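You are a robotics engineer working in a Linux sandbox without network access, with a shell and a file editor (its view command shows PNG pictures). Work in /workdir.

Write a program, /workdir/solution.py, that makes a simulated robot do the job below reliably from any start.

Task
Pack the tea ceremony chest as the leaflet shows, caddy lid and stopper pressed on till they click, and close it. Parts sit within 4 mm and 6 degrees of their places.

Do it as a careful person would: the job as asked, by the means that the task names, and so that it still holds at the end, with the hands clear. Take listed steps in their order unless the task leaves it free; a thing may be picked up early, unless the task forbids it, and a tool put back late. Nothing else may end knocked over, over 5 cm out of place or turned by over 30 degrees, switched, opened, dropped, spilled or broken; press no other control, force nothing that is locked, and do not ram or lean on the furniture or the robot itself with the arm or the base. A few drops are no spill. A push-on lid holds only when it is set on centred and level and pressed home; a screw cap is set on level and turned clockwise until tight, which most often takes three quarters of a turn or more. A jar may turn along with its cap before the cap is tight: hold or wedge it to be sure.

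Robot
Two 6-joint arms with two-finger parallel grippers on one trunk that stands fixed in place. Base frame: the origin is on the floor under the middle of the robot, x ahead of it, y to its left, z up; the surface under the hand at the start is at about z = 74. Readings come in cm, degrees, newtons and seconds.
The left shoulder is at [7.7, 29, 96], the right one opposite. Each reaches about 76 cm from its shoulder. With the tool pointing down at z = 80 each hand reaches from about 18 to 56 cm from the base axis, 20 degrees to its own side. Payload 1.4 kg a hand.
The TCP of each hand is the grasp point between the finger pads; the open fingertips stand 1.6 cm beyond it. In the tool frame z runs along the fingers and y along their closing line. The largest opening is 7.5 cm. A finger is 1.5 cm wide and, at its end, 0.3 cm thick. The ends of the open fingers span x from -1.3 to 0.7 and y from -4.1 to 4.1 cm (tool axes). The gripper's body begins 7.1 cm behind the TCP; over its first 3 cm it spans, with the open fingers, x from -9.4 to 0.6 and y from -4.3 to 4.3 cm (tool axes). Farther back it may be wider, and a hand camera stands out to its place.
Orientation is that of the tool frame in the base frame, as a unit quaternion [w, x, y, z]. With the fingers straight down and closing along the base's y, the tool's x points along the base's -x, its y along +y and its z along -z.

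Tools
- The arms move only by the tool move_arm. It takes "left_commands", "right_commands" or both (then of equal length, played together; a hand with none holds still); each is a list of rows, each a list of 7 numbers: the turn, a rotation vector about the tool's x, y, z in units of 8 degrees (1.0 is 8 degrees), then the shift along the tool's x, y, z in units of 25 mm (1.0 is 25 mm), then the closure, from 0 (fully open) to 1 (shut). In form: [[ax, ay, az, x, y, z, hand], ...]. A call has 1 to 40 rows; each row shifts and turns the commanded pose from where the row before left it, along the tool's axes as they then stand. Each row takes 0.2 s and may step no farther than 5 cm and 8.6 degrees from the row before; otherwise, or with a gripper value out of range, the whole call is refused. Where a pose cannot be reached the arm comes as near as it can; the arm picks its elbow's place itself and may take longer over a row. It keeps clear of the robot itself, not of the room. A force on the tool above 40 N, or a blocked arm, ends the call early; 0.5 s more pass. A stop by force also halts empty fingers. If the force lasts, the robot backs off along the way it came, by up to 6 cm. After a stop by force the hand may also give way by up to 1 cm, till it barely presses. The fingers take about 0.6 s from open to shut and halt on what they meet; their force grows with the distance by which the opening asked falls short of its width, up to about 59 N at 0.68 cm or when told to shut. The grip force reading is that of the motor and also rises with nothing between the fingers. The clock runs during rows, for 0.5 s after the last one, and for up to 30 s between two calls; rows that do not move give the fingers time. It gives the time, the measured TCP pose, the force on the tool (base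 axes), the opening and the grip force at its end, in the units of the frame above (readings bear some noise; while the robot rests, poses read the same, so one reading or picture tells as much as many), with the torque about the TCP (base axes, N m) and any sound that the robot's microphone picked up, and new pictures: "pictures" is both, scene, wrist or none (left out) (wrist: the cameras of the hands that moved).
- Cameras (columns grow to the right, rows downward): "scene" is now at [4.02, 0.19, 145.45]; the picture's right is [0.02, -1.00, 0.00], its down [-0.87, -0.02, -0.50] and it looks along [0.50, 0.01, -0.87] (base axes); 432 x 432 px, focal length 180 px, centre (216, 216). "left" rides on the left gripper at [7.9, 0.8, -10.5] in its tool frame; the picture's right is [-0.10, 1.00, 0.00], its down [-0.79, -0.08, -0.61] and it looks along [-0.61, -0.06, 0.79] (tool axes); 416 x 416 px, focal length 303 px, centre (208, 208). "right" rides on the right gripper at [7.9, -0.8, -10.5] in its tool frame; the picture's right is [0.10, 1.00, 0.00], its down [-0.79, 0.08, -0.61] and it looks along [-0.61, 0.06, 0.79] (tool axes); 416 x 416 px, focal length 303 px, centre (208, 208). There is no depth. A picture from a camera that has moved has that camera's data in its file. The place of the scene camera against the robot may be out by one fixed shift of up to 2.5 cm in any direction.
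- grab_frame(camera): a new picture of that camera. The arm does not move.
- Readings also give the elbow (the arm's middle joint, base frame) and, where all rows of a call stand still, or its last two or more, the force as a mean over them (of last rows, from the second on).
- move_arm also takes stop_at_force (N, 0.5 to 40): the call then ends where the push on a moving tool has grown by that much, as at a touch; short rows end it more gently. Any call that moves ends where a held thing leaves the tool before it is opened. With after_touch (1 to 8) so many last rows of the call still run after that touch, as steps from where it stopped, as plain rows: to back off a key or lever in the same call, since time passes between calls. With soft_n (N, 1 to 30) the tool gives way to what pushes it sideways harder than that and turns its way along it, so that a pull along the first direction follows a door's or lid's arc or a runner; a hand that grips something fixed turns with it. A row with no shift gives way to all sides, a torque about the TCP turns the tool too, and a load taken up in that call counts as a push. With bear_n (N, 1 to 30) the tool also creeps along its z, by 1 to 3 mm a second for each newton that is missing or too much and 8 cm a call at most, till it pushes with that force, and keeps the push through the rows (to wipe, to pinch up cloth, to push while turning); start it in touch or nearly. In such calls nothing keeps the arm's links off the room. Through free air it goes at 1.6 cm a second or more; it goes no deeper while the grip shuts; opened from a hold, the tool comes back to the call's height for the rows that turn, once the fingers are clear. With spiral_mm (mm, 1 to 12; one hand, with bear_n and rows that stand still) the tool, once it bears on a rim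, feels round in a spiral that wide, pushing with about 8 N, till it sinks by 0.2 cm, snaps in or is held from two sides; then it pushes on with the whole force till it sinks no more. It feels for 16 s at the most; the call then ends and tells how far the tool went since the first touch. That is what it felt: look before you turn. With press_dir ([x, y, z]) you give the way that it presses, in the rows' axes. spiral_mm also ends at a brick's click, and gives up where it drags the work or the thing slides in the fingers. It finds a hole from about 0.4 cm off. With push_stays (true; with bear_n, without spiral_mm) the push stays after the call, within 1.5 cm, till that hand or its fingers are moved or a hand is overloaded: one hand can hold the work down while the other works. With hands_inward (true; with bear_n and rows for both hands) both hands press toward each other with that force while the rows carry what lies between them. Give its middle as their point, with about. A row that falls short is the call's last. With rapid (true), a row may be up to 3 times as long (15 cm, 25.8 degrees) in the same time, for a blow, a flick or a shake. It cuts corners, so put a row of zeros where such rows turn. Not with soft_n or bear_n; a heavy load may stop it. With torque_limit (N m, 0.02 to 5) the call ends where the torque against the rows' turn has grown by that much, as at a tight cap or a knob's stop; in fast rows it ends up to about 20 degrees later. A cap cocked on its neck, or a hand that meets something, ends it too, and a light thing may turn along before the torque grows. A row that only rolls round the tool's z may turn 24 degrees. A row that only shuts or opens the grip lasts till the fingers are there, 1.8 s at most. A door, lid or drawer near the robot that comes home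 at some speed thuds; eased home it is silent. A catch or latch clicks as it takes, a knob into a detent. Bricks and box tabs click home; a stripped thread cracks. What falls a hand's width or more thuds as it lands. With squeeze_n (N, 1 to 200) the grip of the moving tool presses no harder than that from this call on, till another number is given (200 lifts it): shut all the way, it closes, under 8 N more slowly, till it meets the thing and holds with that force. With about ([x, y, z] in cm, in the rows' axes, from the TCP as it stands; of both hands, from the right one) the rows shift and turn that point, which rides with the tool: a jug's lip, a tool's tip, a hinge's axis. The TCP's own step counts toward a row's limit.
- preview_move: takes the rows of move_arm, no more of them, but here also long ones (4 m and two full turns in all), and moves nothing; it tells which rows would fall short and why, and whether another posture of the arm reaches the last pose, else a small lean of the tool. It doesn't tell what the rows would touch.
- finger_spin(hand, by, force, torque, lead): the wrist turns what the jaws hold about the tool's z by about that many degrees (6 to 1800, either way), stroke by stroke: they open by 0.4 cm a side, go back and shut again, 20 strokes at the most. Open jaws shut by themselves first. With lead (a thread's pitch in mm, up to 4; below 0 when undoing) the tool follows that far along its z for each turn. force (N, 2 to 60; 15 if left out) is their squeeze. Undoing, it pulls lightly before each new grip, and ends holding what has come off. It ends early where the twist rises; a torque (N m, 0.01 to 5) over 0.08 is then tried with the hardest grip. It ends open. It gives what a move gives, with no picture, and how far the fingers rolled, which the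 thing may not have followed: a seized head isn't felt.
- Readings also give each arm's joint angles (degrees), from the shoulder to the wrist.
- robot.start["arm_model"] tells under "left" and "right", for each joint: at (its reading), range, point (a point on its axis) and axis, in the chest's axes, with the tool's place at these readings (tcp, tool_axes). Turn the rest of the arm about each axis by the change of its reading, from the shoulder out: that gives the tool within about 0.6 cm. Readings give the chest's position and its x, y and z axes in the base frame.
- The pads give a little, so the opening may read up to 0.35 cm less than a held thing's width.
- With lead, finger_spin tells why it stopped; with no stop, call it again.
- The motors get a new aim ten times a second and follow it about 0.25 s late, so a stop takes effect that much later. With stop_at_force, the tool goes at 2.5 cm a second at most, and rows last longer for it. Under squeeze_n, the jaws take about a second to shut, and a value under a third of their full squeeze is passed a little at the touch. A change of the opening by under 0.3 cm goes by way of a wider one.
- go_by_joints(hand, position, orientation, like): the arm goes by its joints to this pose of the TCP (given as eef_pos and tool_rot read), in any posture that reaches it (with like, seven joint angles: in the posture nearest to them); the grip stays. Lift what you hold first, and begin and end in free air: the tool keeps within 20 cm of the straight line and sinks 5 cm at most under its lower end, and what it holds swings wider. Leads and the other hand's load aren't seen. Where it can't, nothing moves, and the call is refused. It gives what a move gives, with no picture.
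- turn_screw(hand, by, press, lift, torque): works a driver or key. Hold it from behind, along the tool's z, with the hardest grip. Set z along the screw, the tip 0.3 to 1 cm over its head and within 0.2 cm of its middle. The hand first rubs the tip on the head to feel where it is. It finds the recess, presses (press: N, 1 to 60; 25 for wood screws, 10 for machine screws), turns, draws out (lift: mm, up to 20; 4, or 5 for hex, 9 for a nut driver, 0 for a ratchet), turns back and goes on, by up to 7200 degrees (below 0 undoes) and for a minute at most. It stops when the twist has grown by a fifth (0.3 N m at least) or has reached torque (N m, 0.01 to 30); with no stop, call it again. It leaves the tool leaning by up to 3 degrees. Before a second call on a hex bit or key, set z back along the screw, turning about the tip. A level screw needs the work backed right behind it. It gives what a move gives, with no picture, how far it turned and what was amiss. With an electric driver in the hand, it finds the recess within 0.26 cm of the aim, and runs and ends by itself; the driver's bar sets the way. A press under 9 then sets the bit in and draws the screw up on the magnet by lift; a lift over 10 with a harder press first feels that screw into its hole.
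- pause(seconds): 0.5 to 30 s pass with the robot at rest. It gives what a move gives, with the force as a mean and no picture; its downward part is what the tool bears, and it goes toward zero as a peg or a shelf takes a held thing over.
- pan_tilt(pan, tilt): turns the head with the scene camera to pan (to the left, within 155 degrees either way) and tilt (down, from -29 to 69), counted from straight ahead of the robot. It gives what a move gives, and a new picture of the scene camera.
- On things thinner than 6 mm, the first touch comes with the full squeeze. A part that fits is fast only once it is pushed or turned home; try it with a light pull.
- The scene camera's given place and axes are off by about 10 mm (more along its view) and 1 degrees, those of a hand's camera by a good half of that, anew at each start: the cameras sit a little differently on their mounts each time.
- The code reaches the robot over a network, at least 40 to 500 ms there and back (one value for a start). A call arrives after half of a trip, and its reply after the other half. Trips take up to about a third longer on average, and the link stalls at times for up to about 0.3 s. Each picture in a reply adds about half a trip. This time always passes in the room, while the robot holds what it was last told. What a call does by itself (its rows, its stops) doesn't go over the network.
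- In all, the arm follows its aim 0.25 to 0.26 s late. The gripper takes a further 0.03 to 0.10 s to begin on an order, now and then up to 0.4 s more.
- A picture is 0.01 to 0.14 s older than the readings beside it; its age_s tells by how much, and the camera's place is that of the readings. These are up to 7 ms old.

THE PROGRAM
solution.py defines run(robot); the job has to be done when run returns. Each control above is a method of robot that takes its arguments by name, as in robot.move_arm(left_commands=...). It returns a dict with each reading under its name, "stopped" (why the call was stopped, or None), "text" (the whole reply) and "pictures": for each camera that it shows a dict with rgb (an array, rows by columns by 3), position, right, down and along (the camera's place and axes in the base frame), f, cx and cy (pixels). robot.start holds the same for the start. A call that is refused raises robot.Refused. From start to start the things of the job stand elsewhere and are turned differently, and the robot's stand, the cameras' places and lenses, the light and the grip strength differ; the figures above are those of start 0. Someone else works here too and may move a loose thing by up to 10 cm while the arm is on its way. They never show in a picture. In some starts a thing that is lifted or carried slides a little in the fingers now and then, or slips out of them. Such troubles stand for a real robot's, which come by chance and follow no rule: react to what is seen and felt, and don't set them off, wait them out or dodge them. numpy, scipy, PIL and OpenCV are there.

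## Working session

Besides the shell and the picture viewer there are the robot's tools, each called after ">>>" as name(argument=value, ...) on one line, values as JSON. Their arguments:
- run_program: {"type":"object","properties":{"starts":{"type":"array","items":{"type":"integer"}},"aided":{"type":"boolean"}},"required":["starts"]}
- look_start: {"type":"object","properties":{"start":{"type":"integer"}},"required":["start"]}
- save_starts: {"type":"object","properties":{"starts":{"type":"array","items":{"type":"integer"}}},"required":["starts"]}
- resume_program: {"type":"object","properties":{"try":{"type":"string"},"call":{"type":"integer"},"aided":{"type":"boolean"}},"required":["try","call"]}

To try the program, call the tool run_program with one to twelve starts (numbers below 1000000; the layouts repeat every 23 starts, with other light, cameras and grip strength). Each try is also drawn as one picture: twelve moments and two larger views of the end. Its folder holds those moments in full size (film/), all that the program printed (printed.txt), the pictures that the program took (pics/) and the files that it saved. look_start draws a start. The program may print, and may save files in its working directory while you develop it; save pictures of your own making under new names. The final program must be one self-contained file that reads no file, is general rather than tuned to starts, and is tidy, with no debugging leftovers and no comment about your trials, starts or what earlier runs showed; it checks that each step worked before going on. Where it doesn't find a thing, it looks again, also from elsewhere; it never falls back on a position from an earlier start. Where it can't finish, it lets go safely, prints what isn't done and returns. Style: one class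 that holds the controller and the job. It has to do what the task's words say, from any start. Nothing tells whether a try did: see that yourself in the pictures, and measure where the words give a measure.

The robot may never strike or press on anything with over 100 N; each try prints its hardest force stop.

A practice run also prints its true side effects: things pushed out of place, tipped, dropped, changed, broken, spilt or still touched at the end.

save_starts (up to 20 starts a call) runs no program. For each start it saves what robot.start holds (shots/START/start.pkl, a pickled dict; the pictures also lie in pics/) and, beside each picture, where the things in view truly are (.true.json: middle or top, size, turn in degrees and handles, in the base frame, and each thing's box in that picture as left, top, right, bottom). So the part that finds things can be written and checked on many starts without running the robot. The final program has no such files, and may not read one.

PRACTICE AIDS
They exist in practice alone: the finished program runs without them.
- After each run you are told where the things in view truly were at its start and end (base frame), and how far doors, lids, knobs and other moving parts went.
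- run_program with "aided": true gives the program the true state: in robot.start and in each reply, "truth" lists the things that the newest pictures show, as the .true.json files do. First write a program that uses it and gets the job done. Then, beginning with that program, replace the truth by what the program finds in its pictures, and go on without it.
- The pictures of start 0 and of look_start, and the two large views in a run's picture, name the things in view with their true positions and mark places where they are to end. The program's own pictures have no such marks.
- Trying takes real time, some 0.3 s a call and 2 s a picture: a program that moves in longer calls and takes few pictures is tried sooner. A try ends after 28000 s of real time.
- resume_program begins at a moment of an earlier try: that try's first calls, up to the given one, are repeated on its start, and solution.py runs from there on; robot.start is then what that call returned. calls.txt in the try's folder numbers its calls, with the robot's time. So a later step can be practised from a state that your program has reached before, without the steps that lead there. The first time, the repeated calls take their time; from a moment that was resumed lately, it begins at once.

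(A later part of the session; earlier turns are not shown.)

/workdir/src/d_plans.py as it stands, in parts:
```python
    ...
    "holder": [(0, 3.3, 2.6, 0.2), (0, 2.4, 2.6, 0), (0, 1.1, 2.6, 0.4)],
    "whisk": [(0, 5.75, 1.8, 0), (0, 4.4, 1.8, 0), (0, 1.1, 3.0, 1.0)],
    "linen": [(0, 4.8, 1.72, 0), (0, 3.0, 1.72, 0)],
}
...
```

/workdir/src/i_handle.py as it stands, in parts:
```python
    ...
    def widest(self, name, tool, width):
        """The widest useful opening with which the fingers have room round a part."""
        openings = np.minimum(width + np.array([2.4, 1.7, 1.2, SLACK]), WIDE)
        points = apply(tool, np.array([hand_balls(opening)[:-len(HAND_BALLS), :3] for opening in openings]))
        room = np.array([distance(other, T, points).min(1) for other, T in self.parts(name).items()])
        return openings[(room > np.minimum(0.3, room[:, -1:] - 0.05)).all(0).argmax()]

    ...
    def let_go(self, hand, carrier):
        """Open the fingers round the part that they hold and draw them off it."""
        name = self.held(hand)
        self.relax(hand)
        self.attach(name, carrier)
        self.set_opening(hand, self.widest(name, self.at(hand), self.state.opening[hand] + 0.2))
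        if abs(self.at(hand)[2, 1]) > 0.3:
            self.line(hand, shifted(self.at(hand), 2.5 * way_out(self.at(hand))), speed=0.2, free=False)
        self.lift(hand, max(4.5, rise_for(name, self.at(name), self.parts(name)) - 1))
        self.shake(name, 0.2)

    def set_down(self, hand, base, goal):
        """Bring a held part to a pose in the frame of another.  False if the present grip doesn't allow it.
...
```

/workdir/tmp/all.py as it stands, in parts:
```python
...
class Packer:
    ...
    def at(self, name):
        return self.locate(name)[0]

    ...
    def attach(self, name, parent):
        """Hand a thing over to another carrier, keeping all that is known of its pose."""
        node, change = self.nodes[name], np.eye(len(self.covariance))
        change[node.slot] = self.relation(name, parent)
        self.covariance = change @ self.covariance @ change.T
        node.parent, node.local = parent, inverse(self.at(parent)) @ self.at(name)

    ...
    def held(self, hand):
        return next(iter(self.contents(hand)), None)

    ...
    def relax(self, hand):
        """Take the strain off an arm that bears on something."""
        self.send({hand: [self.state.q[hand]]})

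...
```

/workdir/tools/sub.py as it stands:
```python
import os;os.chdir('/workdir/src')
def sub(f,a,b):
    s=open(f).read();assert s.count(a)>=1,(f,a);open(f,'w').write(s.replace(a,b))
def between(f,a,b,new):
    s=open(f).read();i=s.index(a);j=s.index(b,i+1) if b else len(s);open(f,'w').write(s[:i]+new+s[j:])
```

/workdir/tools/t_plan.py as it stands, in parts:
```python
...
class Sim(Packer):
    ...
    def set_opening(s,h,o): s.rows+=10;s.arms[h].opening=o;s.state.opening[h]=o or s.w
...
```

```bash
cd /workdir/src; cat c_where.py
```

```text
# The map of the table on which parts are searched: rows run along x and columns along y.
MAP_CORNER = np.array([16.0, -78.0])
MAP_CELL = 0.3
MAP_SHAPE = (216, 512)
MAP_POINTS = MAP_CORNER + MAP_CELL * np.moveaxis(np.indices(MAP_SHAPE), 0, -1)

# A fit with this score needs no second look, and a mark of this strength is plainly there.
SURE, PLAIN_MARK = 0.56, 0.6


def flatten(view, image, height):
    """An image of a view, laid out on the map as if all it shows were at one height."""
    x, y, z, origin = inverse(view.pose)[:3].T
    plane = np.c_[MAP_CELL * y, MAP_CELL * x, origin + MAP_CORNER[0] * x + MAP_CORNER[1] * y + height * z]
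    lens = np.array([[view.focal, 0, view.centre[0]], [0, view.focal, view.centre[1]], [0, 0, 1]])
    flat = cv2.warpPerspective(image, lens @ plane, MAP_SHAPE[::-1], flags=cv2.INTER_LINEAR | cv2.WARP_INVERSE_MAP)
    rows, columns = np.ogrid[:MAP_SHAPE[0], :MAP_SHAPE[1]]
    flat[plane[2, 0] * columns + plane[2, 1] * rows + plane[2, 2] < 3] = 0
    return flat


def blurred(image, size):
    return cv2.GaussianBlur(image, (0, 0), size / MAP_CELL)


def summits(score, count, apart):
    """The highest cells of a map that lie some way apart."""
    tops = np.argwhere((score == cv2.dilate(score, np.ones((int(2 * apart / MAP_CELL),) * 2))) & (score > 0))
    return [tuple(cell) for cell in sorted(tops, key=lambda cell: -score[tuple(cell)])[:count]]


def beyond_sides(name, yaw):
    """How far map cells round a part's middle lie beyond its long sides, and beyond its short ones."""
    half = PARTS[name].high[:2]
    cells = int(1.15 * norm(half) / MAP_CELL)
    span = np.arange(-cells, cells + 1) * MAP_CELL
    local = (span[:, None] + 1j * span) * np.exp(-1j * yaw)
    return abs(local.real) - half[0], abs(local.imag) - half[1]


def best_matches(pairs, height):
    """Level poses at which a map agrees best with a pattern; pairs holds the two for each yaw."""
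    scores = [cv2.filter2D(np.float32(image), -1, np.float32(pattern), borderType=cv2.BORDER_CONSTANT)
              for image, pattern in pairs.values()]
    yaws = np.array(list(pairs))[np.argmax(scores, 0)]
    return [yawed(yaws[cell], (*MAP_POINTS[cell], height)) for cell in summits(np.max(scores, 0), 4, 1.0)]


def board_guesses(views):
    """Poses at which the board's outline takes in most of the green that some views show."""
    green = sum(flatten(view, view.clear * likeness(view.rgb * view.gains, ["green"]), TABLE + 1) for view in views)
    share = green / (0.5 + sum(flatten(view, view.clear, TABLE + 1) for view in views))
    outside = {yaw: np.maximum(*beyond_sides("board", yaw)) for yaw in np.arange(-32, 33, 8) * DEG}
    return best_matches({yaw: (blurred(share, 1.5), 2 * (far < 0) - (far < 7)) for yaw, far in outside.items()}, TABLE)


def rectangle_guesses(name, views, height):
    """Poses at which the straight edges of some views, laid out at a height, frame a part."""
    total, seen, pairs = 0, 0.7, {}
    for view in views:
        clear = cv2.erode(flatten(view, view.clear, height), np.ones((3, 3)))
        dx, dy = np.gradient(flatten(view, view.rgb, height), axis=(0, 1))
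        doubled = ((dx + 1j * dy) ** 2).sum(-1)
        total, seen = total + clear * doubled / (abs(doubled) + 300), seen + clear
    for yaw in np.arange(-90, 90, 3) * DEG:
        x, y = beyond_sides(name, yaw)
        along = np.float32((total / seen * np.exp(-2j * yaw)).real)
        pairs[yaw] = along, np.sign(x - y) * np.exp(-4.5 * np.maximum(x, y) ** 2)
    return best_matches(pairs, height)


def unexplained(view, known):
    """Where a view shows neither the robot nor a known part."""
    free = np.ones_like(view.clear)
    for name, T in known.items():
        for body in PARTS[name].solids[name == "board":]:
            fill_hull(free, view, apply(T, body.edges[::3, :3]), 0)
    return view.clear * cv2.erode(free, np.ones((5, 5)))


def faint_edges(view, mask):
    """Where a view shows a sharp edge that is pale on both sides, as of white linen on the table."""
    fine, coarse = (cv2.GaussianBlur(view.rgb, (0, 0), size) for size in (1.0, 2.0))
    pale = cv2.erode(mask * likeness(view.rgb * view.gains, ["white", "wood"]), np.ones((9, 9)))
    white = cv2.dilate(likeness(fine * view.gains, ["white"]), np.ones((5, 5)))
    return cv2.dilate(pale * white * np.clip(norm(fine - coarse) / 2.5 - 0.8, 0, 1), np.ones((5, 5)))


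def on_leaflet(board, points):
    """Which of some points lie behind the board, where the leaflet stands with its white paper and its pictures."""
    x, y = np.moveaxis((points[..., :2] - board[:2, 3]) @ board[:2, :2], -1, 0)
    return (x > 17.2) & (abs(y) < 24)


def colour_spots(name, views, known, wanted, faint):
    """Patches that look like a part in all views: each with its middle, the heading of its long side, and its peak."""
    shape, images, layers = PARTS[name], [], []
    for view in views:
        mask = unexplained(view, known)
        like = faint_edges(view, mask) if faint else likeness(view.rgb * view.gains, shape.colours)
        images.append(np.dstack([mask * like, mask]))
    wanted = wanted * (1 - 0.7 * on_leaflet(known["board"], MAP_POINTS))
    heights = TABLE + np.array([0.9, 1.9, 3.0, 4.5, 6.0, 8.0, 11.0])
    for height in heights:
        like, seen = np.moveaxis(sum(flatten(view, image, height) for view, image in zip(views, images)), -1, 0)
        near, far = (blurred(like, size) / (blurred(seen, size) + (5 if faint else 0.8))
                     for size in (0.4 * shape.high[0], 1.5 * shape.high[0] + 1))
        layers.append((near - far) * wanted * (1 if height < TABLE + 1 + shape.high[2] else 0.6))
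    score, spots = np.max(layers, 0), []
    for cell in summits(score, 3 if faint else 5, 2.0):
        level = np.argmax([layer[cell] for layer in layers])
        patches = cv2.connectedComponents((layers[level] > 0.4 * score[cell]).astype(np.uint8))[1]
        patch = np.argwhere(patches == patches[cell]).astype(np.float32)
        middle, sides, angle = cv2.minAreaRect(patch)
        if score[cell] > 0.03:
            spots.append((np.r_[MAP_CORNER + np.array(middle) * MAP_CELL, heights[level]],
                          (angle + 90 * (sides[0] > sides[1])) * DEG, MAP_POINTS[cell]))
    return spots


def about_middle(name, middle, turn):
    """The pose of a part that has its middle at a point and is turned like another pose."""
    return placed(turn, middle - turn[:3, :3] @ PARTS[name].middle)


def turned_over(name, T, turn):
    """A part's pose after a turn about its middle, given in its own axes."""
    return T @ pose(PARTS[name].middle, turn) @ pose(-PARTS[name].middle)


def laid_flat(name, T, known):
    """The pose of a bar put flat on its lowest face, if it lies on level ground with nothing near to lean on."""
    points, middle = apply(T, PARTS[name].points), apply(T, PARTS[name].middle)
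    floor = ground(known["board"], points)
    points[:, 2] = floor.min() + 0.5
    if np.ptp(floor) or middle[2] > floor[0] + 1.4 or clearance(points, known).min() < 0.3:
        return T
    axis = T[:3, abs(T[2, :3]).argmax()]
    return about_middle(name, middle, swung(T, axis * np.sign(axis[2]), UP))


def in_sight(points, view, known):
    return ((sample(view.clear, project(view, points)) > 0.99) & ~hidden(points, view.pose[:3, 3], known)
            & ((points - view.pose[:3, 3]) @ view.pose[:3, 2] > 2))


def colour_shares(name, T, views, known):
    """How much of a part at a pose has its colours in the views, how much of its patches, and of its surroundings."""
    shape, like, seen = PARTS[name], np.array([0.0, 2.0, 0.0]), np.array([1e-6, 2.0, 1e-6])
    for view in views:
        lines, sight = trace(name, shape.solids[0].edges, T, view, {}), unit(view.pose[:3, 3] - apply(T, shape.middle))
        probes = [(2, (lines.pixels + 6 * lines.normal)[lines.outline], shape.colours)]
        for k, local, colours in [(0, 0.8 * (shape.points - shape.middle) + shape.middle, shape.colours)] + [
                (1, piece.points, piece.colours) for piece in shape.patches if sight @ T[:3, :3] @ piece.normal > 0.4]:
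            points = apply(T, local)
            probes.append((k, project(view, points[in_sight(points, view, known)]), colours))
        for k, pixels, colours in probes:
            like[k] += likeness(sample(view.rgb, pixels) * view.gains, colours).sum()
            seen[k] += len(pixels)
    return like / seen


def credit(name, found, views, known):
    """How much speaks for a fit: its edges and colours, that it is in plain sight, and that it rests on something."""
    body, patches, around = colour_shares(name, found.pose, views, known)
    gap = abs(clearance(apply(found.pose, PARTS[name].points), known).min())
    factors = [0.5 + 1.5 * body, 1 if name in MARKS else 0.55 + 0.7 * patches,
               1.15 - (0.35 if name == "linen" else 0.6) * around,
               0.45 + 0.7 * found.share, 1.2 - 0.5 * gap, 1 if name in REVERSIBLE else 1.8 + found.pose[2, 2],
               name != "linen" or not on_leaflet(known["board"], apply(found.pose, PARTS[name].middle))]
    return (found.match + 0.4 * found.detail) * found.count / (found.count + 15) * np.clip(factors, 0.55, 1).prod()


def lone_credit(name, T, views, known):
    """The mean credit of a part near a pose, fitted to each view by itself."""
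    fits = [fit(name, PARTS[name].edges, T, scatter(0.35, DEG), [view], known, 2.0) for view in views]
    return np.mean([credit(name, found, [view], known) if found else 0 for found, view in zip(fits, views)])


def best_pose(name, guesses, shift, turn, views, known):
    """Fit a resting part from several guesses, and the best of them again."""
    shape, fits = PARTS[name], []
    for keep, narrow in ((5, 1.0), (3, 0.5), (1, 0.25)):
        spread = scatter(shift, turn, pose(shape.middle)) * narrow ** 2
        fits = [found for found in (fit(name, shape.edges, T, spread, views, known, 2.0) for T in guesses) if found]
        for found in fits:
            found.score = credit(name, found, views, known)
        fits = sorted(fits, key=lambda found: -found.score)[:keep]
        guesses = [found.pose for found in fits]
        if len(guesses) == 5 and shape.round:
            guesses.append(turned_over(name, guesses[0], (np.pi, 0, 0)))
    return fits


def best_views(name, point, views, known):
    """The few views that show the surroundings of a point best."""
    around = point + 0.7 * PARTS[name].high[0] * directions(20) * (1, 1, 0.3)
    worth = [in_sight(around, view, known).mean() / norm(point - view.pose[:3, 3]) for view in views]
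    return [views[k] for k in np.argsort(worth)[::-1][:4] if worth[k] > 0.4 * max(worth)]


def tumbled_guesses(name, last, views, known):
    """Poses near a box's last one, level or not, at which its rim lies on edges that no known part explains."""
    rng, (x, y, _) = np.random.default_rng(0), PARTS[name].high
    corners = np.array([[x, y, 0], [-x, y, 0], [-x, -y, 0], [x, -y, 0]])
    rim, fields = np.linspace(corners, np.roll(corners, 1, 0), 8, axis=1).reshape(-1, 3), []
    for view in views:
        rows, columns = np.gradient(view.rgb, axis=(0, 1))
        doubled, free = ((columns + 1j * rows) ** 2).sum(-1), view.clear.copy()
        for other, T in known.items():
            for pixel in trace(other, PARTS[other].edges, T, view, known).pixels.round().astype(int):
                cv2.circle(free, pixel.tolist(), 4, 0, -1)
        doubled *= free / (abs(doubled) + 60)
        fields.append(np.dstack([doubled.real, doubled.imag]).astype(np.float32))
    twists = rng.normal(size=(40000, 6)) * [4.5, 4.5, 0, 0.3, 0.3, 0.25] + np.r_[last[:2, 3], np.zeros(4)]
    twists[:, 2] = RIMS[name] + rng.uniform(TABLE, min(last[2, 3] + 2, TABLE + 13), len(twists))
    twists[::3, 2:5] = RIMS[name] + last[2, 3], 0, 0
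    for blur, keep in ((7, 1500), (5, 800), (3.5, 400), (2.5, 200), (1.8, 200)):
        poses = np.array([nudge(twist) for twist in twists]) @ yawed(yaw_of(last))
        score = np.zeros((len(poses), 4))
        for view, field in zip(views, fields):
            pixels = project(view, apply(poses, rim)).reshape(-1, 4, 8, 2)
            run = (unit(pixels[:, :, -1] - pixels[:, :, 0]) @ [1, -1j]) ** 2
            found = sample(cv2.GaussianBlur(field, (0, 0), blur), pixels).mean(2) @ [1, 1j]
            score = score - (found * run).real
        best = np.argsort(-np.sqrt(score.clip(0) + 0.02).sum(1))[:keep]
        twists = np.repeat(twists[best], 12, 0) + rng.normal(size=(12 * keep, 6)) * np.repeat([0.06, 0.008], 3) * blur
    return list(poses[best[[0, 10, 50, 150]]])


def box_fits(name, views, known, last):
    """Fits of a wooden box wherever the views show a level rectangle of its size, and near its last pose."""
    guesses = [T for T in rectangle_guesses(name, views, TABLE + 0.7 + RIMS[name])
               if all(norm((T - known[box])[:2, 3]) > 12 for box in RIMS if box in known)]
    if last is not None:
        guesses += tumbled_guesses(name, last, best_views(name, last[:3, 3], views, {}), known)
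    return [found for T in guesses for found in best_pose(name, [T @ pose(-UP * RIMS[name])], 0.6, 2 * DEG,
                                                          best_views(name, T[:3, 3], views, known), known)]


def footing(point, known):
    """Where something that is lowered at this x and y meets the table or a known part."""
    column = np.linspace((*point[:2], TABLE + 14), (*point[:2], TABLE), 281)
    return column[np.argmax(clearance(column, known) < 0.02)]


def small_fits(name, views, known, wanted):
    """The best fit of a small part at each place where the views show its colours: outside the boxes first."""
    shape, fits = PARTS[name], []
    for masked in (known, {other: T for other, T in known.items() if other not in (*RIMS, "bowl")}):
        spots = colour_spots(name, views, masked, wanted, False)
        for point, yaw, peak in spots + (colour_spots(name, views, masked, wanted, True) if name == "linen" else []):
            foot, some = footing(point, known), best_views(name, point, views, known)
            middle = np.r_[point[:2], max(foot[2] + min(shape.high[0], shape.middle[2]), point[2] - 1.5)]
            slides = [pose((0, along, 0)) for along in ((0,) if shape.round else (-4.5, -2.2, 0, 2.2, 4.5))]
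            turns = ([swung(np.eye(4), UP, axis + 1e-6) for axis in directions(36)] if shape.round
                     else [yawed(yaw) @ pose(turn=(0, roll * DEG, 0)) for roll in (-25, 0, 25)])
            upright = best_pose(name,
                                [yawed(yaw, foot) @ slide for slide in slides] + [yawed(yaw, footing(peak, known))],
                                (0.7, 0.7, 0.2), (DEG, DEG, 3 * DEG), some, known)
            leaning = best_pose(name, [about_middle(name, middle, turn) @ slide for turn in turns for slide in slides],
                                0.8, 14 * DEG if shape.round else (4 * DEG, 10 * DEG, 3 * DEG), some, known)
            for found in leaning:
                found.score -= 0.03
            fits += sorted(upright + leaning, key=lambda found: found.score)[-1:]
            if name in MARKS and upright + leaning:
                T = fits[-1].pose = right_way_round(name, fits[-1].pose, views, known)
                sign = colour_shares(name, T, some, known)[1] if shape.patches else mark_strength(name, T, views, known)
                fits[-1].score += 0.3 * (sign - 0.6)
            if fits and fits[-1].score > SURE + 0.05:
                break
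        if any(found.score > 0.35 for found in fits):
            break
    for found in fits:
        if name == "holder" and abs(found.pose[2, 2]) < 0.5:
            evidence = hollowness(name, found.pose, views, known)
            found.pose = turned_over(name, found.pose, (np.pi * (evidence < 0), 0, 0))
            found.score = min(found.score, SURE - 0.05 + abs(evidence) / 4)
    return fits


def hollowness(name, T, views, known):
    """How much some views speak for a lying cup being open at its top: the open end is the darker one."""
    shape, evidence = PARTS[name], 0.0
    for view in views:
        for side in (-1, 1):
            points = apply(T, np.vstack([(1 + side) * shape.middle, 0.9 * shape.points + 0.1 * shape.middle]))
            facing = side * unit(view.pose[:3, 3] - points[0]) @ T[:3, 2]
            if facing > 0.15 and in_sight(points[:1], view, known).all():
                light = sample(view.rgb, project(view, points)).mean(1) + 1
                evidence += side * facing * np.clip(np.log(0.32 * np.percentile(light, 75) / light[0]), -0.5, 0.5)
    return evidence


def mark_pictures(name, T, views, known):
    """The place of a bar's mark as each view that faces it shows it, in cells of half a millimetre."""
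    along, art = MARKS[name]
    x, y = (0.05 * (size / 2 - 0.5 - np.arange(size)) for size in (2 * len(art) + 8, 2 * len(art[0]) + 14))
    points = apply(T, np.stack(np.broadcast_arrays(x[:, None], y + along, PARTS[name].high[2]), -1))
    return [sample(view.rgb, project(view, points)) for view in views
            if unit(view.pose[:3, 3] - points[0, 0]) @ T[:3, 2] > 0.35
            and in_sight(points[::5, ::5].reshape(-1, 3), view, known).all()]


def mark_match(name, picture):
    """How clearly a picture of its place shows a bar's mark."""
    shades = np.array([["#+. ".index(cell) for cell in row] for row in MARKS[name][1]], np.float32)
    pattern, blue = cv2.resize(shades, None, fx=2, fy=2), picture[..., 2].copy()
    pattern = (pattern - pattern.mean()) / pattern.std() / pattern.size
    contrast = abs(cv2.matchTemplate(blue, pattern, cv2.TM_CCORR))
    return (cv2.matchTemplate(blue, pattern, cv2.TM_CCOEFF_NORMED) * contrast / (contrast + 1.5)).max()


def rivet_size(picture):
    """The area of the grey spot in a picture of the fan's end, as a share of that of the rivet's head."""
    orange = picture[..., 0] - picture[..., 2]
    inner = cv2.GaussianBlur(orange, (0, 0), 3)[6:-6, 6:-6]
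    middle = np.add(np.unravel_index(inner.argmin(), inner.shape), 6)
    far = norm(np.moveaxis(np.indices(orange.shape), 0, -1) - middle)
    return (1 - orange[far < 7.6] / max(np.median(orange[(far > 7.6) & (far < 11)]), 1)).sum() / 52


def mark_strength(name, T, views, known):
    """How clearly some view shows a bar's mark, if it has this pose.  The fan's rivet shows underneath as well."""
    faces = [T, turned_over(name, T, (0, np.pi, 0))] if name == "fan" else [T]
    return max((mark_match(name, picture) for face in faces for picture in mark_pictures(name, face, views, known)),
               default=0)


def top_sign(name, T, views, known):
    """How much the close ones of some views speak for a bar's top being where this pose has it."""
    point = apply(T, np.array([0, MARKS[name][0], PARTS[name].high[2]]))
    pictures = mark_pictures(name, T, [view for view in views if norm(view.pose[:3, 3] - point) < 32], known)
    signs = [mark_match(name, picture) for picture in pictures]
    if name == "fan":
        signs = [rivet_size(picture) for picture, sign in zip(pictures, signs) if sign > 0.45]
    return np.median(signs or [PLAIN_MARK])


def right_way_round(name, T, views, known):
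    """Among the poses with the same outline, the one that suits a part's mark and patches best."""
    poses = [turned_over(name, T @ yawed(yaw), (0, roll * DEG, 0)) for yaw in (0, np.pi) for roll in (0, 90, 180, 270)]
    return max(poses, key=lambda other: max(mark_strength(name, other, views, known), 0.4) + 0.01 * other[2, 2]
               + colour_shares(name, other, views, known)[1])
```

```bash
cd /workdir/src; PYTHONPATH=../tools python - <<'E'
from sub import *
sub('d_plans.py','"whisk": [(0, 5.75, 1.8, 0), (0, 4.4, 1.8, 0), (0, 1.1, 3.0, 1.0)],','"whisk": [(0, 6.2, 1.8, 0), (0, 4.4, 1.8, 0), (0, 1.1, 3.0, 1.0)],')
sub('d_plans.py','"linen": [(0, 4.8, 1.72, 0), (0, 3.0, 1.72, 0)],','"linen": [(0, 5.1, 1.72, 0), (0, 3.0, 1.72, 0)],')
E
cd ..; cat runs/038_start1002/printed.txt | cut -c1-150 | uniq -c; cat runs/038_start1003/printed.txt | cut -c1-150| uniq -c; cat runs/038_start1011/printed.txt | cut -c1-150| uniq -c; ls runs/038_start1002; sed -n 1,60p tools/lib.py; cat tools/strip.py
```

```text
      1 Trying again: the cap is not where it was
      1 Trying again: the lid slipped out of the fingers
      2 Trying again: the lid lies where no grip brings it to its place
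      2 Trying again: the lid is nowhere to be seen
      1 Trying again: the lid lies where no grip brings it to its place
      3 Trying again: the lid is nowhere to be seen
      1 Trying again: the lid lies where no grip brings it to its place
      4 Trying again: the lid is nowhere to be seen
      1 Stopped: the lid could not be brought to its place.  Not done: lid.
     13 Trying again: the whisk is not where it was
      1 Stopped: the whisk could not be brought to its place.  Not done: whisk, caddy, linen, cap, tier, fan, case, lid.
      2 Trying again: the whisk is not where it was
      1 Trying again: the whisk was missed by the fingers
      8 Trying again: the whisk is not where it was
      1 Stopped: the whisk could not be brought to its place.  Not done: whisk, caddy, linen, cap, tier, fan, case, lid.
calls.txt
film
film.png
pics
printed.txt
solution.py
import sys,glob,pickle,time,os
sys.path.insert(0,'/workdir/tools')
os.environ['OMP_NUM_THREADS']='1';os.environ['OPENBLAS_NUM_THREADS']='1'
_s=''.join(open(f).read() for f in sorted(glob.glob('/workdir/src/[a-y]_*.py')));open('/workdir/tmp/all.py','w').write(_s);exec(compile(_s,'/workdir/tmp/all.py','exec'));cv2.setNumThreads(1)
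np.set_printoptions(precision=2,suppress=True,linewidth=170)
A=np.array
def overlay(view,traces,s=2,crop=None):
    im=cv2.resize(view.rgb.clip(0,255).astype(np.uint8),None,fx=s,fy=s,interpolation=cv2.INTER_CUBIC)[:,:,::-1].copy()
    for t in traces:
        for u,o in zip(t.pixels,t.outline):
            x,y=np.round((u+.5)*s-.5).astype(int);im[y:y+1+(s>1.5),x:x+1+(s>1.5)]=(255,0,255) if o else (255,255,0)
    return im
def montage(ims,c,f='/workdir/tmp/m.png'):
    H=max(i.shape[0] for i in ims);W=max(i.shape[1] for i in ims);c=min(c,len(ims));m=np.zeros((H*-(-len(ims)//c),W*c,3),np.uint8)
    for k,i in enumerate(ims): m[k//c*H:k//c*H+i.shape[0],k%c*W:k%c*W+i.shape[1]]=i
    cv2.imwrite(f,m)
def qpose(r,h):
    from scipy.spatial.transform import Rotation as Rot
    w,x,y,z=r[h+'_tool_rot'];return pose(r[h+'_eef_pos'],Rot.from_quat([x,y,z,w]).as_rotvec())
def rawview(pic,T):
    cl=np.pad(np.ones(np.array(pic['rgb'].shape[:2])-6,np.float32),3)
    return Record(rgb=cv2.GaussianBlur(pic['rgb'].astype(np.float32),(0,0),.6),pose=T,focal=pic['f'],centre=A([pic['cx'],pic['cy']])-.5,clear=cl,gains=np.ones(3))

SH={'tea chest':'chest','matcha bowl':'bowl','purple pad':'pad','red caddy':'caddy','black tube':'tube','bamboo whisk':'whisk','blue sweets jar':'jar','pink holder':'holder','linen roll':'linen','upper tier':'tier','scoop case':'case','folded hand fan':'fan','chest lid':'lid','caddy lid':'cap','straw stopper':'stopper','green work board':'board'}
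def load(tag):
    d=sorted(glob.glob('/workdir/runs/*start%s'%tag))[-1] if str(tag).isdigit() else '/workdir/runs/'+tag
    return pickle.load(open(d+'/log.pkl','rb'))
def first_truth(l):
    T={}
    for n,k,r in l[::-1]:
        for t in r.get('truth') or []:
            if t['name'] in SH: T[SH[t['name']]]=t
    return T
def tpose(n,t):
    z=t['foot_top_z'][0];return yawed((t['yaw']+90)*DEG*(not PARTS[n].round),[*t['centre'][:2],z])

sys.modules['__main__'].Refused=type('Refused',(Exception,),{})
import sys,glob,cv2,numpy as np
tag,a,b,st=sys.argv[1],*map(int,sys.argv[2:5]);S=int(sys.argv[5]) if len(sys.argv)>5 else 200;c=1600//S
fs=sorted(glob.glob('/workdir/runs/%s/pics/*.png'%tag),key=lambda f:(int(f.split('/')[-1].split('_')[0]),f));ims=[]
for k in range(a,min(b,len(fs)),st):
    im=cv2.resize(cv2.imread(fs[k]),(S,S),interpolation=cv2.INTER_AREA);cv2.putText(im,'%d %s'%(k,fs[k].split('/')[-1][:-4]),(2,S-5),0,.45,(0,255,255));ims.append(im)
ims+=[ims[0]*0]*(-len(ims)%c);cv2.imwrite(sys.argv[6] if len(sys.argv)>6 else '/workdir/tmp/m.png',np.vstack([np.hstack(ims[i:i+c]) for i in range(0,len(ims),c)]))
```

```bash
cd /workdir; head -5 runs/038_start1003/calls.txt | cut -c1-400; wc -l runs/038_start10*/calls.txt; for d in runs/038_start10*; do echo $d $(ls $d/pics | grep -c png) $(tail -1 $d/calls.txt | cut -c1-100); done; sed -n 1,103p src/d_paths.py
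```

```text
1 0.9 s go_by_joints
2 1.8 s go_by_joints
3 5.8 s move_arm
4 9.0 s move_arm
5 12.3 s move_arm
   680 runs/038_start1000/calls.txt
   783 runs/038_start1001/calls.txt
  1133 runs/038_start1002/calls.txt
  1207 runs/038_start1003/calls.txt
   785 runs/038_start1004/calls.txt
   710 runs/038_start1005/calls.txt
   754 runs/038_start1006/calls.txt
   793 runs/038_start1007/calls.txt
   764 runs/038_start1008/calls.txt
   830 runs/038_start1009/calls.txt
   681 runs/038_start1010/calls.txt
  1146 runs/038_start1011/calls.txt
 10266 total
runs/038_start1000 236 680 1077.7 s move_arm
runs/038_start1001 257 783 1293.1 s move_arm
runs/038_start1002 563 1133 2533.0 s move_arm
runs/038_start1003 596 1207 3188.9 s move_arm
runs/038_start1004 251 785 1183.5 s move_arm
runs/038_start1005 236 710 1371.7 s move_arm
runs/038_start1006 248 754 1135.4 s move_arm
runs/038_start1007 290 793 1176.0 s move_arm
runs/038_start1008 260 764 1187.9 s move_arm
runs/038_start1009 273 830 1193.8 s move_arm
runs/038_start1010 237 681 992.6 s move_arm
runs/038_start1011 615 1146 3021.5 s move_arm
# ---------------------------------------------------------------------------------- paths

WIDE = 7.5
OPEN_HAND = hand_balls(WIDE)
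SQUEEZE = 30.0
ARM_GAP = 2.8

# Friction holds a joint within a band round its command: half the band's width with no load, how
# little is known of its two edges, and how unevenly a moving joint comes to rest at an edge.
BAND = np.array([0.23, 0.18, 0.08, 0.4, 0.42, 0.38]) * DEG
BAND_DOUBT = (np.multiply.outer(np.square([0.08, 0.3, 0.3, 0.35, 0.2, 0.15]), [[1, 1], [1, 1]])
              + np.multiply.outer(np.square([0.06, 0.2, 0.12, 0.12, 0.1, 0.1]), [[1, -1], [-1, 1]])) * DEG ** 2
LANDING = np.array([0.05, 0.12, 0.1, 0.13, 0.13, 0.15]) * DEG

# N m for each radian that a joint is held off its command.
STIFFNESS = np.array([80.0, 80, 80, 10, 10, 10])

# Hand poses for looking over the table: bearing (inward), radius, height, heading, pitch.
LOOKOUTS = [(30, 38, 97, 0, 5), (45, 26, 96, 0, 0), (0, 23, 96, 0, 0), (-42, 25, 96, 0, 0),
            (-28, 45, 96, 0, 12), (-4, 46, 96, 0, 13), (20, 47, 96, 0, 15), (36, 49, 96, 0, 19),
            (12, 44, 95, 75, 12), (-25, 44, 95, 85, 10), (-25, 30, 95, 90, 10), (20, 36, 95, -85, 15)]


def from_polar(hand, bearing, radius, height, heading, pitch):
    """A tool pose given round the shoulder; the heading counts from the bearing."""
    x, y, _ = shoulder(hand)
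    return aim((x + radius * np.cos(bearing), y + radius * np.sin(bearing), height), bearing + heading, pitch)


def to_polar(hand, point):
    """The bearing of a point from the shoulder, and how far out it lies."""
    x, y, _ = point - shoulder(hand)
    return np.arctan2(y, x), np.hypot(x, y)


def lookout(hand, index, outward=0):
    bearing, radius, height, heading, pitch = LOOKOUTS[index % len(LOOKOUTS)]
    inward = -SIDE[hand] * DEG
    return from_polar(hand, (bearing - outward) * inward, radius, height, heading * inward, pitch * DEG)


def parked(hand, outward=15):
    return from_polar(hand, SIDE[hand] * outward * DEG, 27, 96, 0, 10 * DEG)


def read_state(reply, before):
    """Motor angles, the side of its play that each joint is on, the openings, and which hand bears on something."""
    state = Record(q={}, play={}, strains={}, opening={hand: reply[hand + "_grip_width"] for hand in SIDE},
                   bearing={hand: reply[hand + "_wrist_force"][2] > 2.8 for hand in SIDE})
    for hand in SIDE:
        q = np.delete(reply[hand + "_joint angles"], 2) * DEG
        tool, _, twists = forward(hand, q)
        lever = (adjoint(pose(-tool[:3, 3])) @ twists)[:3]
        finer = np.linalg.solve(lever @ lever.T + 60 * np.eye(3), reply[hand + "_eef_pos"] - tool[:3, 3])
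        state.q[hand] = q + lever.T @ finer
        state.play[hand] = np.zeros(6) if before is None else np.clip(
            before.play[hand] + (state.q[hand] - before.q[hand]) / (0.2 * DEG), -1, 1)
        state.strains[hand] = strains(hand, state.q[hand], state.play[hand])
    return state


def paced(hand, path, speed=1.0):
    """A joint path cut into rows: gentle at both ends, and up to speed times a full row between."""
    path = np.asarray(path)
    tools = [forward(hand, q)[0] for q in path]
    steps = np.array([twist_of(inverse(a) @ b) for a, b in zip(tools, tools[1:])])
    turns = np.maximum(norm(steps[:, 3:]), 0.8 * abs(np.diff(path, axis=0)).max(1))
    gone = np.r_[0, np.cumsum(np.maximum(norm(steps[:, :3]) / 4.5, turns / (7.8 * DEG)) + 1e-6)]
    fine = np.linspace(0, gone[-1], 200)
    rate = np.minimum(speed, np.sqrt(0.003 + np.minimum(0.6 * fine, 0.3 * (gone[-1] - fine))))
    clock = np.cumsum(gone[-1] / len(fine) / rate)
    marks = np.interp(np.linspace(0, clock[-1], int(clock[-1]) + 2)[1:], clock, fine)
    return list(np.array([np.interp(marks, gone, joint) for joint in path.T]).T)


def rows_between(hand, path, opening):
    """Rows for move_arm that lead the commanded pose along a joint path."""
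    tools, rows = [forward(hand, q)[0] for q in path], []
    for here, goal in zip(tools, tools[1:]):
        whole = twist_of(inverse(here) @ goal)
        for left in range(int(max(norm(whole[:3]) / 4.95, norm(whole[3:]) / (8.5 * DEG))) + 1, 0, -1):
            step = twist_of(inverse(here) @ goal) / left
            rows.append(np.r_[step[3:] / (8 * DEG), step[:3] / 2.5, np.clip(1 - opening / WIDE, 0, 1)].tolist())
            here = here @ nudge(step)
    return rows


def cheapest_step(effect, error, doubt):
    """The joint steps that mend most of an error, given that each joint that moves lands a little off.

    The columns of effect tell what each joint does; doubt holds its scatter going down and going up.
    """
    best, least = np.zeros(6), error @ error
    for choice in range(1, 64):
        moving = (choice >> np.arange(6)) % 2
        columns = effect * moving
        step = np.linalg.solve(columns.T @ columns + 100 * np.eye(6), columns.T @ error)
        cost = ((columns @ step - error) ** 2).sum() + ((columns * np.where(step < 0, *doubt)) ** 2).sum()
        if cost < least:
            best, least = step, cost
    return best
```

```bash
cd /workdir/src; PYTHONPATH=../tools python - <<'E'
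from sub import *
sub('i_handle.py','''        """Open the fingers round the part that they hold and draw them off it."""
        name = self.held(hand)
        self.relax(hand)
        self.attach(name, carrier)
        self.set_opening(hand, self.widest(name, self.at(hand), self.state.opening[hand] + 0.2))
''','''        """Open the fingers round the part that they hold and draw them off it.

        Fingers that open against something close a little again, so that they don't lift it from within.
        """
        name, width = self.held(hand), self.state.opening[hand] + 0.2
        self.relax(hand)
        self.attach(name, carrier)
        self.set_opening(hand, self.widest(name, self.at(hand), width))
        if self.state.opening[hand] < self.arms[hand].opening - 0.1:
            self.set_opening(hand, max(self.state.opening[hand] - 0.5, width + 0.4))
''')
E
cd ../tools; time brief=1 python t_plan.py 0 12 15 17 20 22 | cut -c1-600
```

```text
0 chest[39. -1.] sim597s cpu45s 
12 chest[ 40. -12.] sim672s cpu55s Rtube:1.1/140> Rwhis:6.2/-60>
15 chest[40.  4.] sim711s cpu69s Rjar:4.8/60> Rwhis:1.1/135> Rwhis:4.4/65>
17 chest[40.  4.] sim667s cpu55s Lhold:1.1/65> Lhold:2.4/55>
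20 chest[39. -2.] sim660s cpu58s Rjar:2.0/135> Rjar:4.8/65>
22 chest[40.  5.] sim607s cpu46s 
real	2m49.659s
user	4m53.328s
sys	0m6.414s
```

```bash
cd /workdir; for f in $(grep -l "slipped out" runs/0[2-3]*/printed.txt); do echo $(dirname $f | cut -d/ -f2) $(grep -o "the [a-z]* slipped out" $f | cut -d' ' -f2 | tr '\n' ' ') '|' $(grep -h "Stopped\|packed and closed" $f | cut -c1-80); done; ls runs | awk -F_ '{print $1}' | uniq -c | tr '\n' ';'
```

```text
024_start12 lid tube bowl lid |
024_start9 lid stopper stopper | Stopped: the stopper could not be brought to its place. Not done: stopper, pad,
028_start21 lid | The chest is packed and closed.
028_start22 lid pad | The chest is packed and closed.
029_start17 bowl | Stopped: the pad could not be brought to its place. Not done: pad, whisk, caddy
029_start36 jar | The chest is packed and closed.
030_start17 cap | The chest is packed and closed.
031_start46 lid | The chest is packed and closed.
031_start51 lid | The chest is packed and closed.
032_start58 stopper | The chest is packed and closed.
034_start81 lid tube | Stopped: the tube could not be brought to its place. Not done: tube, bowl, hold
038_start1002 lid | Stopped: the lid could not be brought to its place. Not done: lid.
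038_start1004 caddy | The chest is packed and closed.
      1 002;      1 004;      1 005;      1 006;      2 007;      1 008;      1 009;      1 010;      1 011;      1 012;      1 013;      3 014;      8 015;      3 016;      4 017;      1 018;      4 019;      4 020;      6 021;      1 022;      1 023;      6 024;      6 025;      6 026;      1 027;      6 028;     12 029;     12 030;     12 031;     12 032;     12 033;     12 034;      1 035;      1 036;      1 037;     12 038;
```

```bash
cd /workdir; ls runs/031_start46 runs/034_start81 runs/028_start21; cat src/z_dev.py | head -80; for r in 028_start21 028_start22 031_start46 031_start51 034_start81; do echo == $r; grep -n -B4 "lid slipped" runs/$r/printed.txt | cut -c1-200; done
```

```text
runs/028_start21:
calls.txt
film
film.png
log.pkl
notes.txt
printed.txt
snaps.pkl
solution.py

runs/031_start46:
calls.txt
film
film.png
log.pkl
notes.txt
pics
printed.txt
snaps.pkl
solution.py

runs/034_start81:
calls.txt
film
film.png
log.pkl
notes.txt
pics
printed.txt
snaps.pkl
solution.py


import pickle as _pk, time as _time, traceback as _tb
np.set_printoptions(precision=2, suppress=True, linewidth=170)
_SH={'tea chest':'chest','matcha bowl':'bowl','purple pad':'pad','red caddy':'caddy','black tube':'tube','bamboo whisk':'whisk','blue sweets jar':'jar','pink holder':'holder','linen roll':'linen','upper tier':'tier','scoop case':'case','folded hand fan':'fan','chest lid':'lid','caddy lid':'cap','straw stopper':'stopper','green work board':'board'}
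import os as _os, resource as _res
class _Disk:
    def __init__(s, f): s.name, s.f, s.n = f, None, 0
    def __len__(s): return s.n
    def append(s, x):
        s.f = s.f or open(s.name + '.part', 'wb'); _pk.dump(x, s.f); s.n += 1
    def finish(s, kind):
        s.f.close(); f = open(s.name + '.part', 'rb'); _pk.dump(kind(_pk.load(f) for _ in range(s.n)), open(s.name, 'wb')); _os.remove(s.name + '.part')
_D = Record(notes=[], truth={}, log=_Disk('log.pkl'), clock=0, fits=[], snaps=_Disk('snaps.pkl'), P=None, last={})
def _say(*a): _D.notes.append('%d %.0fs ' % (len(_D.log) - 1, _D.clock) + ' '.join(map(str, a)))
class _Rec:
    def __init__(s, robot):
        s._r = robot; s.start = robot.start; s.Refused = robot.Refused; _D.log.append(('start', {}, robot.start))
    def __getattr__(s, n):
        def f(**k):
            try: r = getattr(s._r, n)(**k)
            except Exception as e: _D.log.append((n, k, {'refused': str(e)})); _say('   REFUSED', n, str(e)[:200]); raise
            _D.log.append((n, k, r)); _D.clock = r.get('clock', _D.clock)
            if 'clock' in r and 'left_eef_pos' in r: _D.last = r
            for t in r.get('truth') or []:
                if t['name'] in _SH: _D.truth[_SH[t['name']]] = t
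            odd = {a: b for a, b in r.items() if not a.startswith(('left', 'right', 'chest', 'head ')) and a not in ('text', 'clock', 'pictures', 'truth') and b or 'reach' in a}
            if odd and n == 'move_arm': _say('   ODD', str(odd)[:300])
            return r
        return f
def _wrap(name, after=None, before=None):
    f = getattr(Packer, name)
    def g(s, *a, **k):
        n = len(_D.log)
        if before: before(s, *a, **k)
        try: r = f(s, *a, **k)
        except RuntimeError as e:
            if not getattr(e, 'said', 0): _say('   ERR', name, e); e.said = 1
            raise
        if after: after(s, r, len(_D.log) - n, *a, **k)
        return r
    setattr(Packer, name, g)
_fit = fit
def fit(*a):
    r = _fit(*a); _D.fits.append('%s%.0f/%d' % (a[4][0].hand[0], 100 * r.match, r.count) if r else '-'); return r
def _rel(s, n):
    if n not in PLACES: return ''
    b, at = PLACES[n][:2]; E = pose(-np.array(at)) @ inverse(placed(s.at('chest'), s.at(b)[:3, 3])) @ s.at(n); m = apply(E, PARTS[n].middle)
    o = 'bel %s t%.1f' % (np.r_[m[:2], E[2, 3]], tilt_of(E) / DEG); T = _D.truth
    if not PARTS[n].round: o += ' y%.1f' % (yaw_of(E) / DEG)
    if n in T and b in T and 'chest' in T:
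        d = yawed(-(T['chest']['yaw'] + 90) * DEG)[:3, :3] @ np.r_[np.subtract(T[n]['centre'], T[b]['centre'])[:2], T[n]['foot_top_z'][0] - T[b]['foot_top_z'][0]] - at
        o += ' TRUE %s t%d' % (d, T[n]['tilt']) + ('' if PARTS[n].round else ' y%d' % (T[n]['yaw'] - T['chest']['yaw']))
    return o
def _snap(s): _D.snaps.append((len(_D.log) - 1, _pk.dumps({k: v for k, v in vars(s).items() if k != 'robot'})))
def _mark(s, what, hand, tool):
    n = s.held(hand)
    _say('  @' + what, 'tool', s.at(hand)[:3, 3] - tool[:3, 3], 'F', _D.last[hand + '_wrist_force'], _rel(s, n) if n and norm((s.at(n) - s.at('chest'))[:2, 3]) < 10 else '')
Packer.mark = _mark
_wrap('confirm', lambda s, r, c, n, v, *a: (_say('    see', n, r, *_D.fits[:-len(v)] or _D.fits, _rel(s, n) if norm((s.at(n) - s.at('chest'))[:2, 3]) < 10 else ''), _snap(s)), lambda *a: _D.fits.clear())
_wrap('settle', lambda s, r, c, h, g, p, *a: _say('    settle', c, apply(s.at(h), np.array(p)) - apply(g, np.array(p))))
_wrap('pick', lambda s, r, c, n, p: _say('  picked', n, r, 'w %.2f' % s.state.opening[p.hand]),
      lambda s, n, p: _say(' pick', n, p.hand, 'h%.1f p%.0f' % (apply(p.tool, PAD)[2], np.arctan2(-p.tool[2, 0], -p.tool[2, 2]) / DEG), 'last' if p.last else 'stage', 'at', s.at(n)[:3, 3], 't%.0f' % (tilt_of(s.at(n)) / DEG), 'TRUE', *[_D.truth.get(n, {}).get(k) for k in ('centre', 'tilt')]))
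_wrap('sits', lambda s, r, c, n: c and _say(' SITS', n, r, _rel(s, n)))
_wrap('search', lambda s, r, c, n: _say(' searched', n, c, s.at(n)[:3, 3], 'TRUE', _D.truth.get(n, {}).get('centre')))
_wrap('candidates', lambda s, r, c, n, *a: _say('   cand', n, *['%.2f %s t%.0f' % (f.score, f.pose[:3, 3].round(1), tilt_of(f.pose) / DEG) for f in r[:3]]))
_wrap('watch', lambda s, r, c, h, *a, **k: r or _say('   NOWATCH', h))
_wrap('persist', None, lambda s, n, step, *a: (step.__name__ != 'pack' or _say('==', n, step.__name__), _snap(s)))
for _n in ('set_down', 'move', 'draw_near', 'recover'): _wrap(_n)
_wrap('park', None, lambda s, h, *a: _say('    park', h, *a))
_wrap('rake', None, lambda s, n: _say(' rake', n))
_run = run
def run(robot):
    t = _time.time()
    try: _run(_Rec(robot))
    except Exception: print(_tb.format_exc()[-160:]); _say(_tb.format_exc()[-900:])
    finally:
        open('notes.txt', 'w').write('\n'.join(_D.notes) + '\n')
        print('real %.0f cpu %.0f MB %.0f' % (_time.time() - t, _time.process_time(), _res.getrusage(0).ru_maxrss / 1e3))
        _D.log.finish(list); _D.snaps.finish(dict)
== 028_start21
1-Trying again: the tube is not where it was
2-Trying again: the bowl is not where it was
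3-Trying again: the pad is blocked from this side
4-Trying again: the cap is not where it was
5:Trying again: the lid slipped out of the fingers
== 028_start22
1:Trying again: the lid slipped out of the fingers
== 031_start46
1-Trying again: an arm was stopped on its way
2:Trying again: the lid slipped out of the fingers
== 031_start51
1:Trying again: the lid slipped out of the fingers
== 034_start81
1:Trying again: the lid slipped out of the fingers
```

```bash
cd /workdir; for r in 028_start21 028_start22 031_start46 031_start51 034_start81; do echo == $r; grep -B9 "lid slipped" runs/$r/notes.txt | cut -c1-170 | grep -v settle; done; echo; for r in runs/03[1-4]_start*; do grep -c "picked lid True" $r/notes.txt; done | sort | uniq -c; cat runs/0{28,29,30,31,32,33,34}_start*/notes.txt | grep -o "picked [a-z]* True" | sort | uniq -c
```

```text
== 028_start21
820 1480s == lid pack
820 1480s  pick lid left h2.3 p25 last at [34.37 51.55 73.94] t0 TRUE [34.5, 51.9, 75.3] 0
823 1489s     see lid True l78/279 
825 1492s     see lid True l74/245 
827 1496s   picked lid True w 1.57
829 1498s     see lid True l73/183 
829 1498s     park right 15
831 1506s    ODD {'stopped': 'stopped in row 11 (left hand): the held thing left the tool; the commanded pose is now the measured one', 'heard': 'thud', 'stopped in row 1
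831 1506s    ERR set_down the lid slipped out of the fingers
== 028_start22
14 45s    cand linen 0.81 [65.2 -9.6 81.1] t179 0.33 [73.1 11.2 74. ] t78
14 45s    cand cap 0.54 [ 66.4 -22.2  76.2] t140
23 88s    cand cap 0.66 [ 65.9 -22.1  75.1] t26
23 88s  pick lid left h2.3 p15 last at [39.21  6.89 74.96] t0 TRUE [40.0, 7.0, 76.3] 0
26 96s     see lid True l90/267 
28 98s     see lid True l84/313 
31 102s   picked lid True w 1.56
32 105s    ODD {'stopped': 'stopped in row 6 (left hand): the held thing left the tool; the commanded pose is now the measured one', 'stopped in row 6 (left hand)': 'the 
32 105s    ERR move the lid slipped out of the fingers
== 031_start46
719 1310s  SITS case True bel [-0.   -0.02  0.07] t0.7 y-0.1 TRUE [-0.1  -0.06 -0.02] t0 y-1
719 1310s == lid pack
719 1310s  pick lid right h2.3 p15 last at [ 29.22 -53.21  73.97] t0 TRUE [29.3, -52.8, 75.3] 0
719 1310s     park left 15
723 1324s     see lid True r87/305 
725 1327s     see lid True r82/302 
731 1338s   picked lid True w 1.56
732 1341s    ODD {'stopped': 'stopped in row 6 (right hand): the held thing left the tool; the commanded pose is now the measured one', 'stopped in row 6 (right hand)': '
732 1341s    ERR move the lid slipped out of the fingers
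== 031_start51
14 44s    cand stopper 0.71 [ 32.  -17.4  75. ] t1
14 44s    cand linen 0.73 [ 53.7 -18.8  75. ] t1
14 44s  pick lid left h2.3 p15 last at [38.92  8.97 74.96] t0 TRUE [39.2, 9.0, 76.3] 0
17 80s     see lid True l86/263 
19 82s     see lid True l81/258 
22 86s   picked lid True w 1.55
24 88s     see lid True l81/206 
25 91s    ODD {'stopped': 'stopped in row 11 (left hand): the held thing left the tool; the commanded pose is now the measured one', 'heard': 'thud', 'stopped in row 11 (
25 91s    ERR set_down the lid slipped out of the fingers
== 034_start81
14 51s    cand stopper 0.73 [ 34.8 -51.5  74. ] t1
14 51s    cand linen 0.80 [ 34.5 -32.2  75. ] t0
14 51s  pick lid left h2.3 p30 last at [ 39.15 -13.32  74.95] t0 TRUE [39.6, -13.4, 76.3] 0
14 51s     park right 15
18 92s     see lid True l86/293 
20 94s     see lid True l76/230 
25 103s   picked lid True w 1.58
26 105s    ODD {'stopped': 'stopped in row 6 (left hand): the held thing left the tool; the commanded pose is now the measured one', 'stopped in row 6 (left hand)': 'the 
26 105s    ERR move the lid slipped out of the fingers

      3 1
     41 2
      1 3
      1 4
     75 picked bowl True
    104 picked caddy True
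     91 picked cap True
     78 picked case True
     94 picked chest True
     83 picked fan True
     82 picked holder True
     83 picked jar True
    148 picked lid True
     71 picked linen True
    120 picked pad True
     82 picked stopper True
     89 picked tier True
     89 picked tube True
     83 picked whisk Truegrep: runs/032_start61/notes.txt: No such file or directory
grep: runs/032_start69/notes.txt: No such file or directory
```

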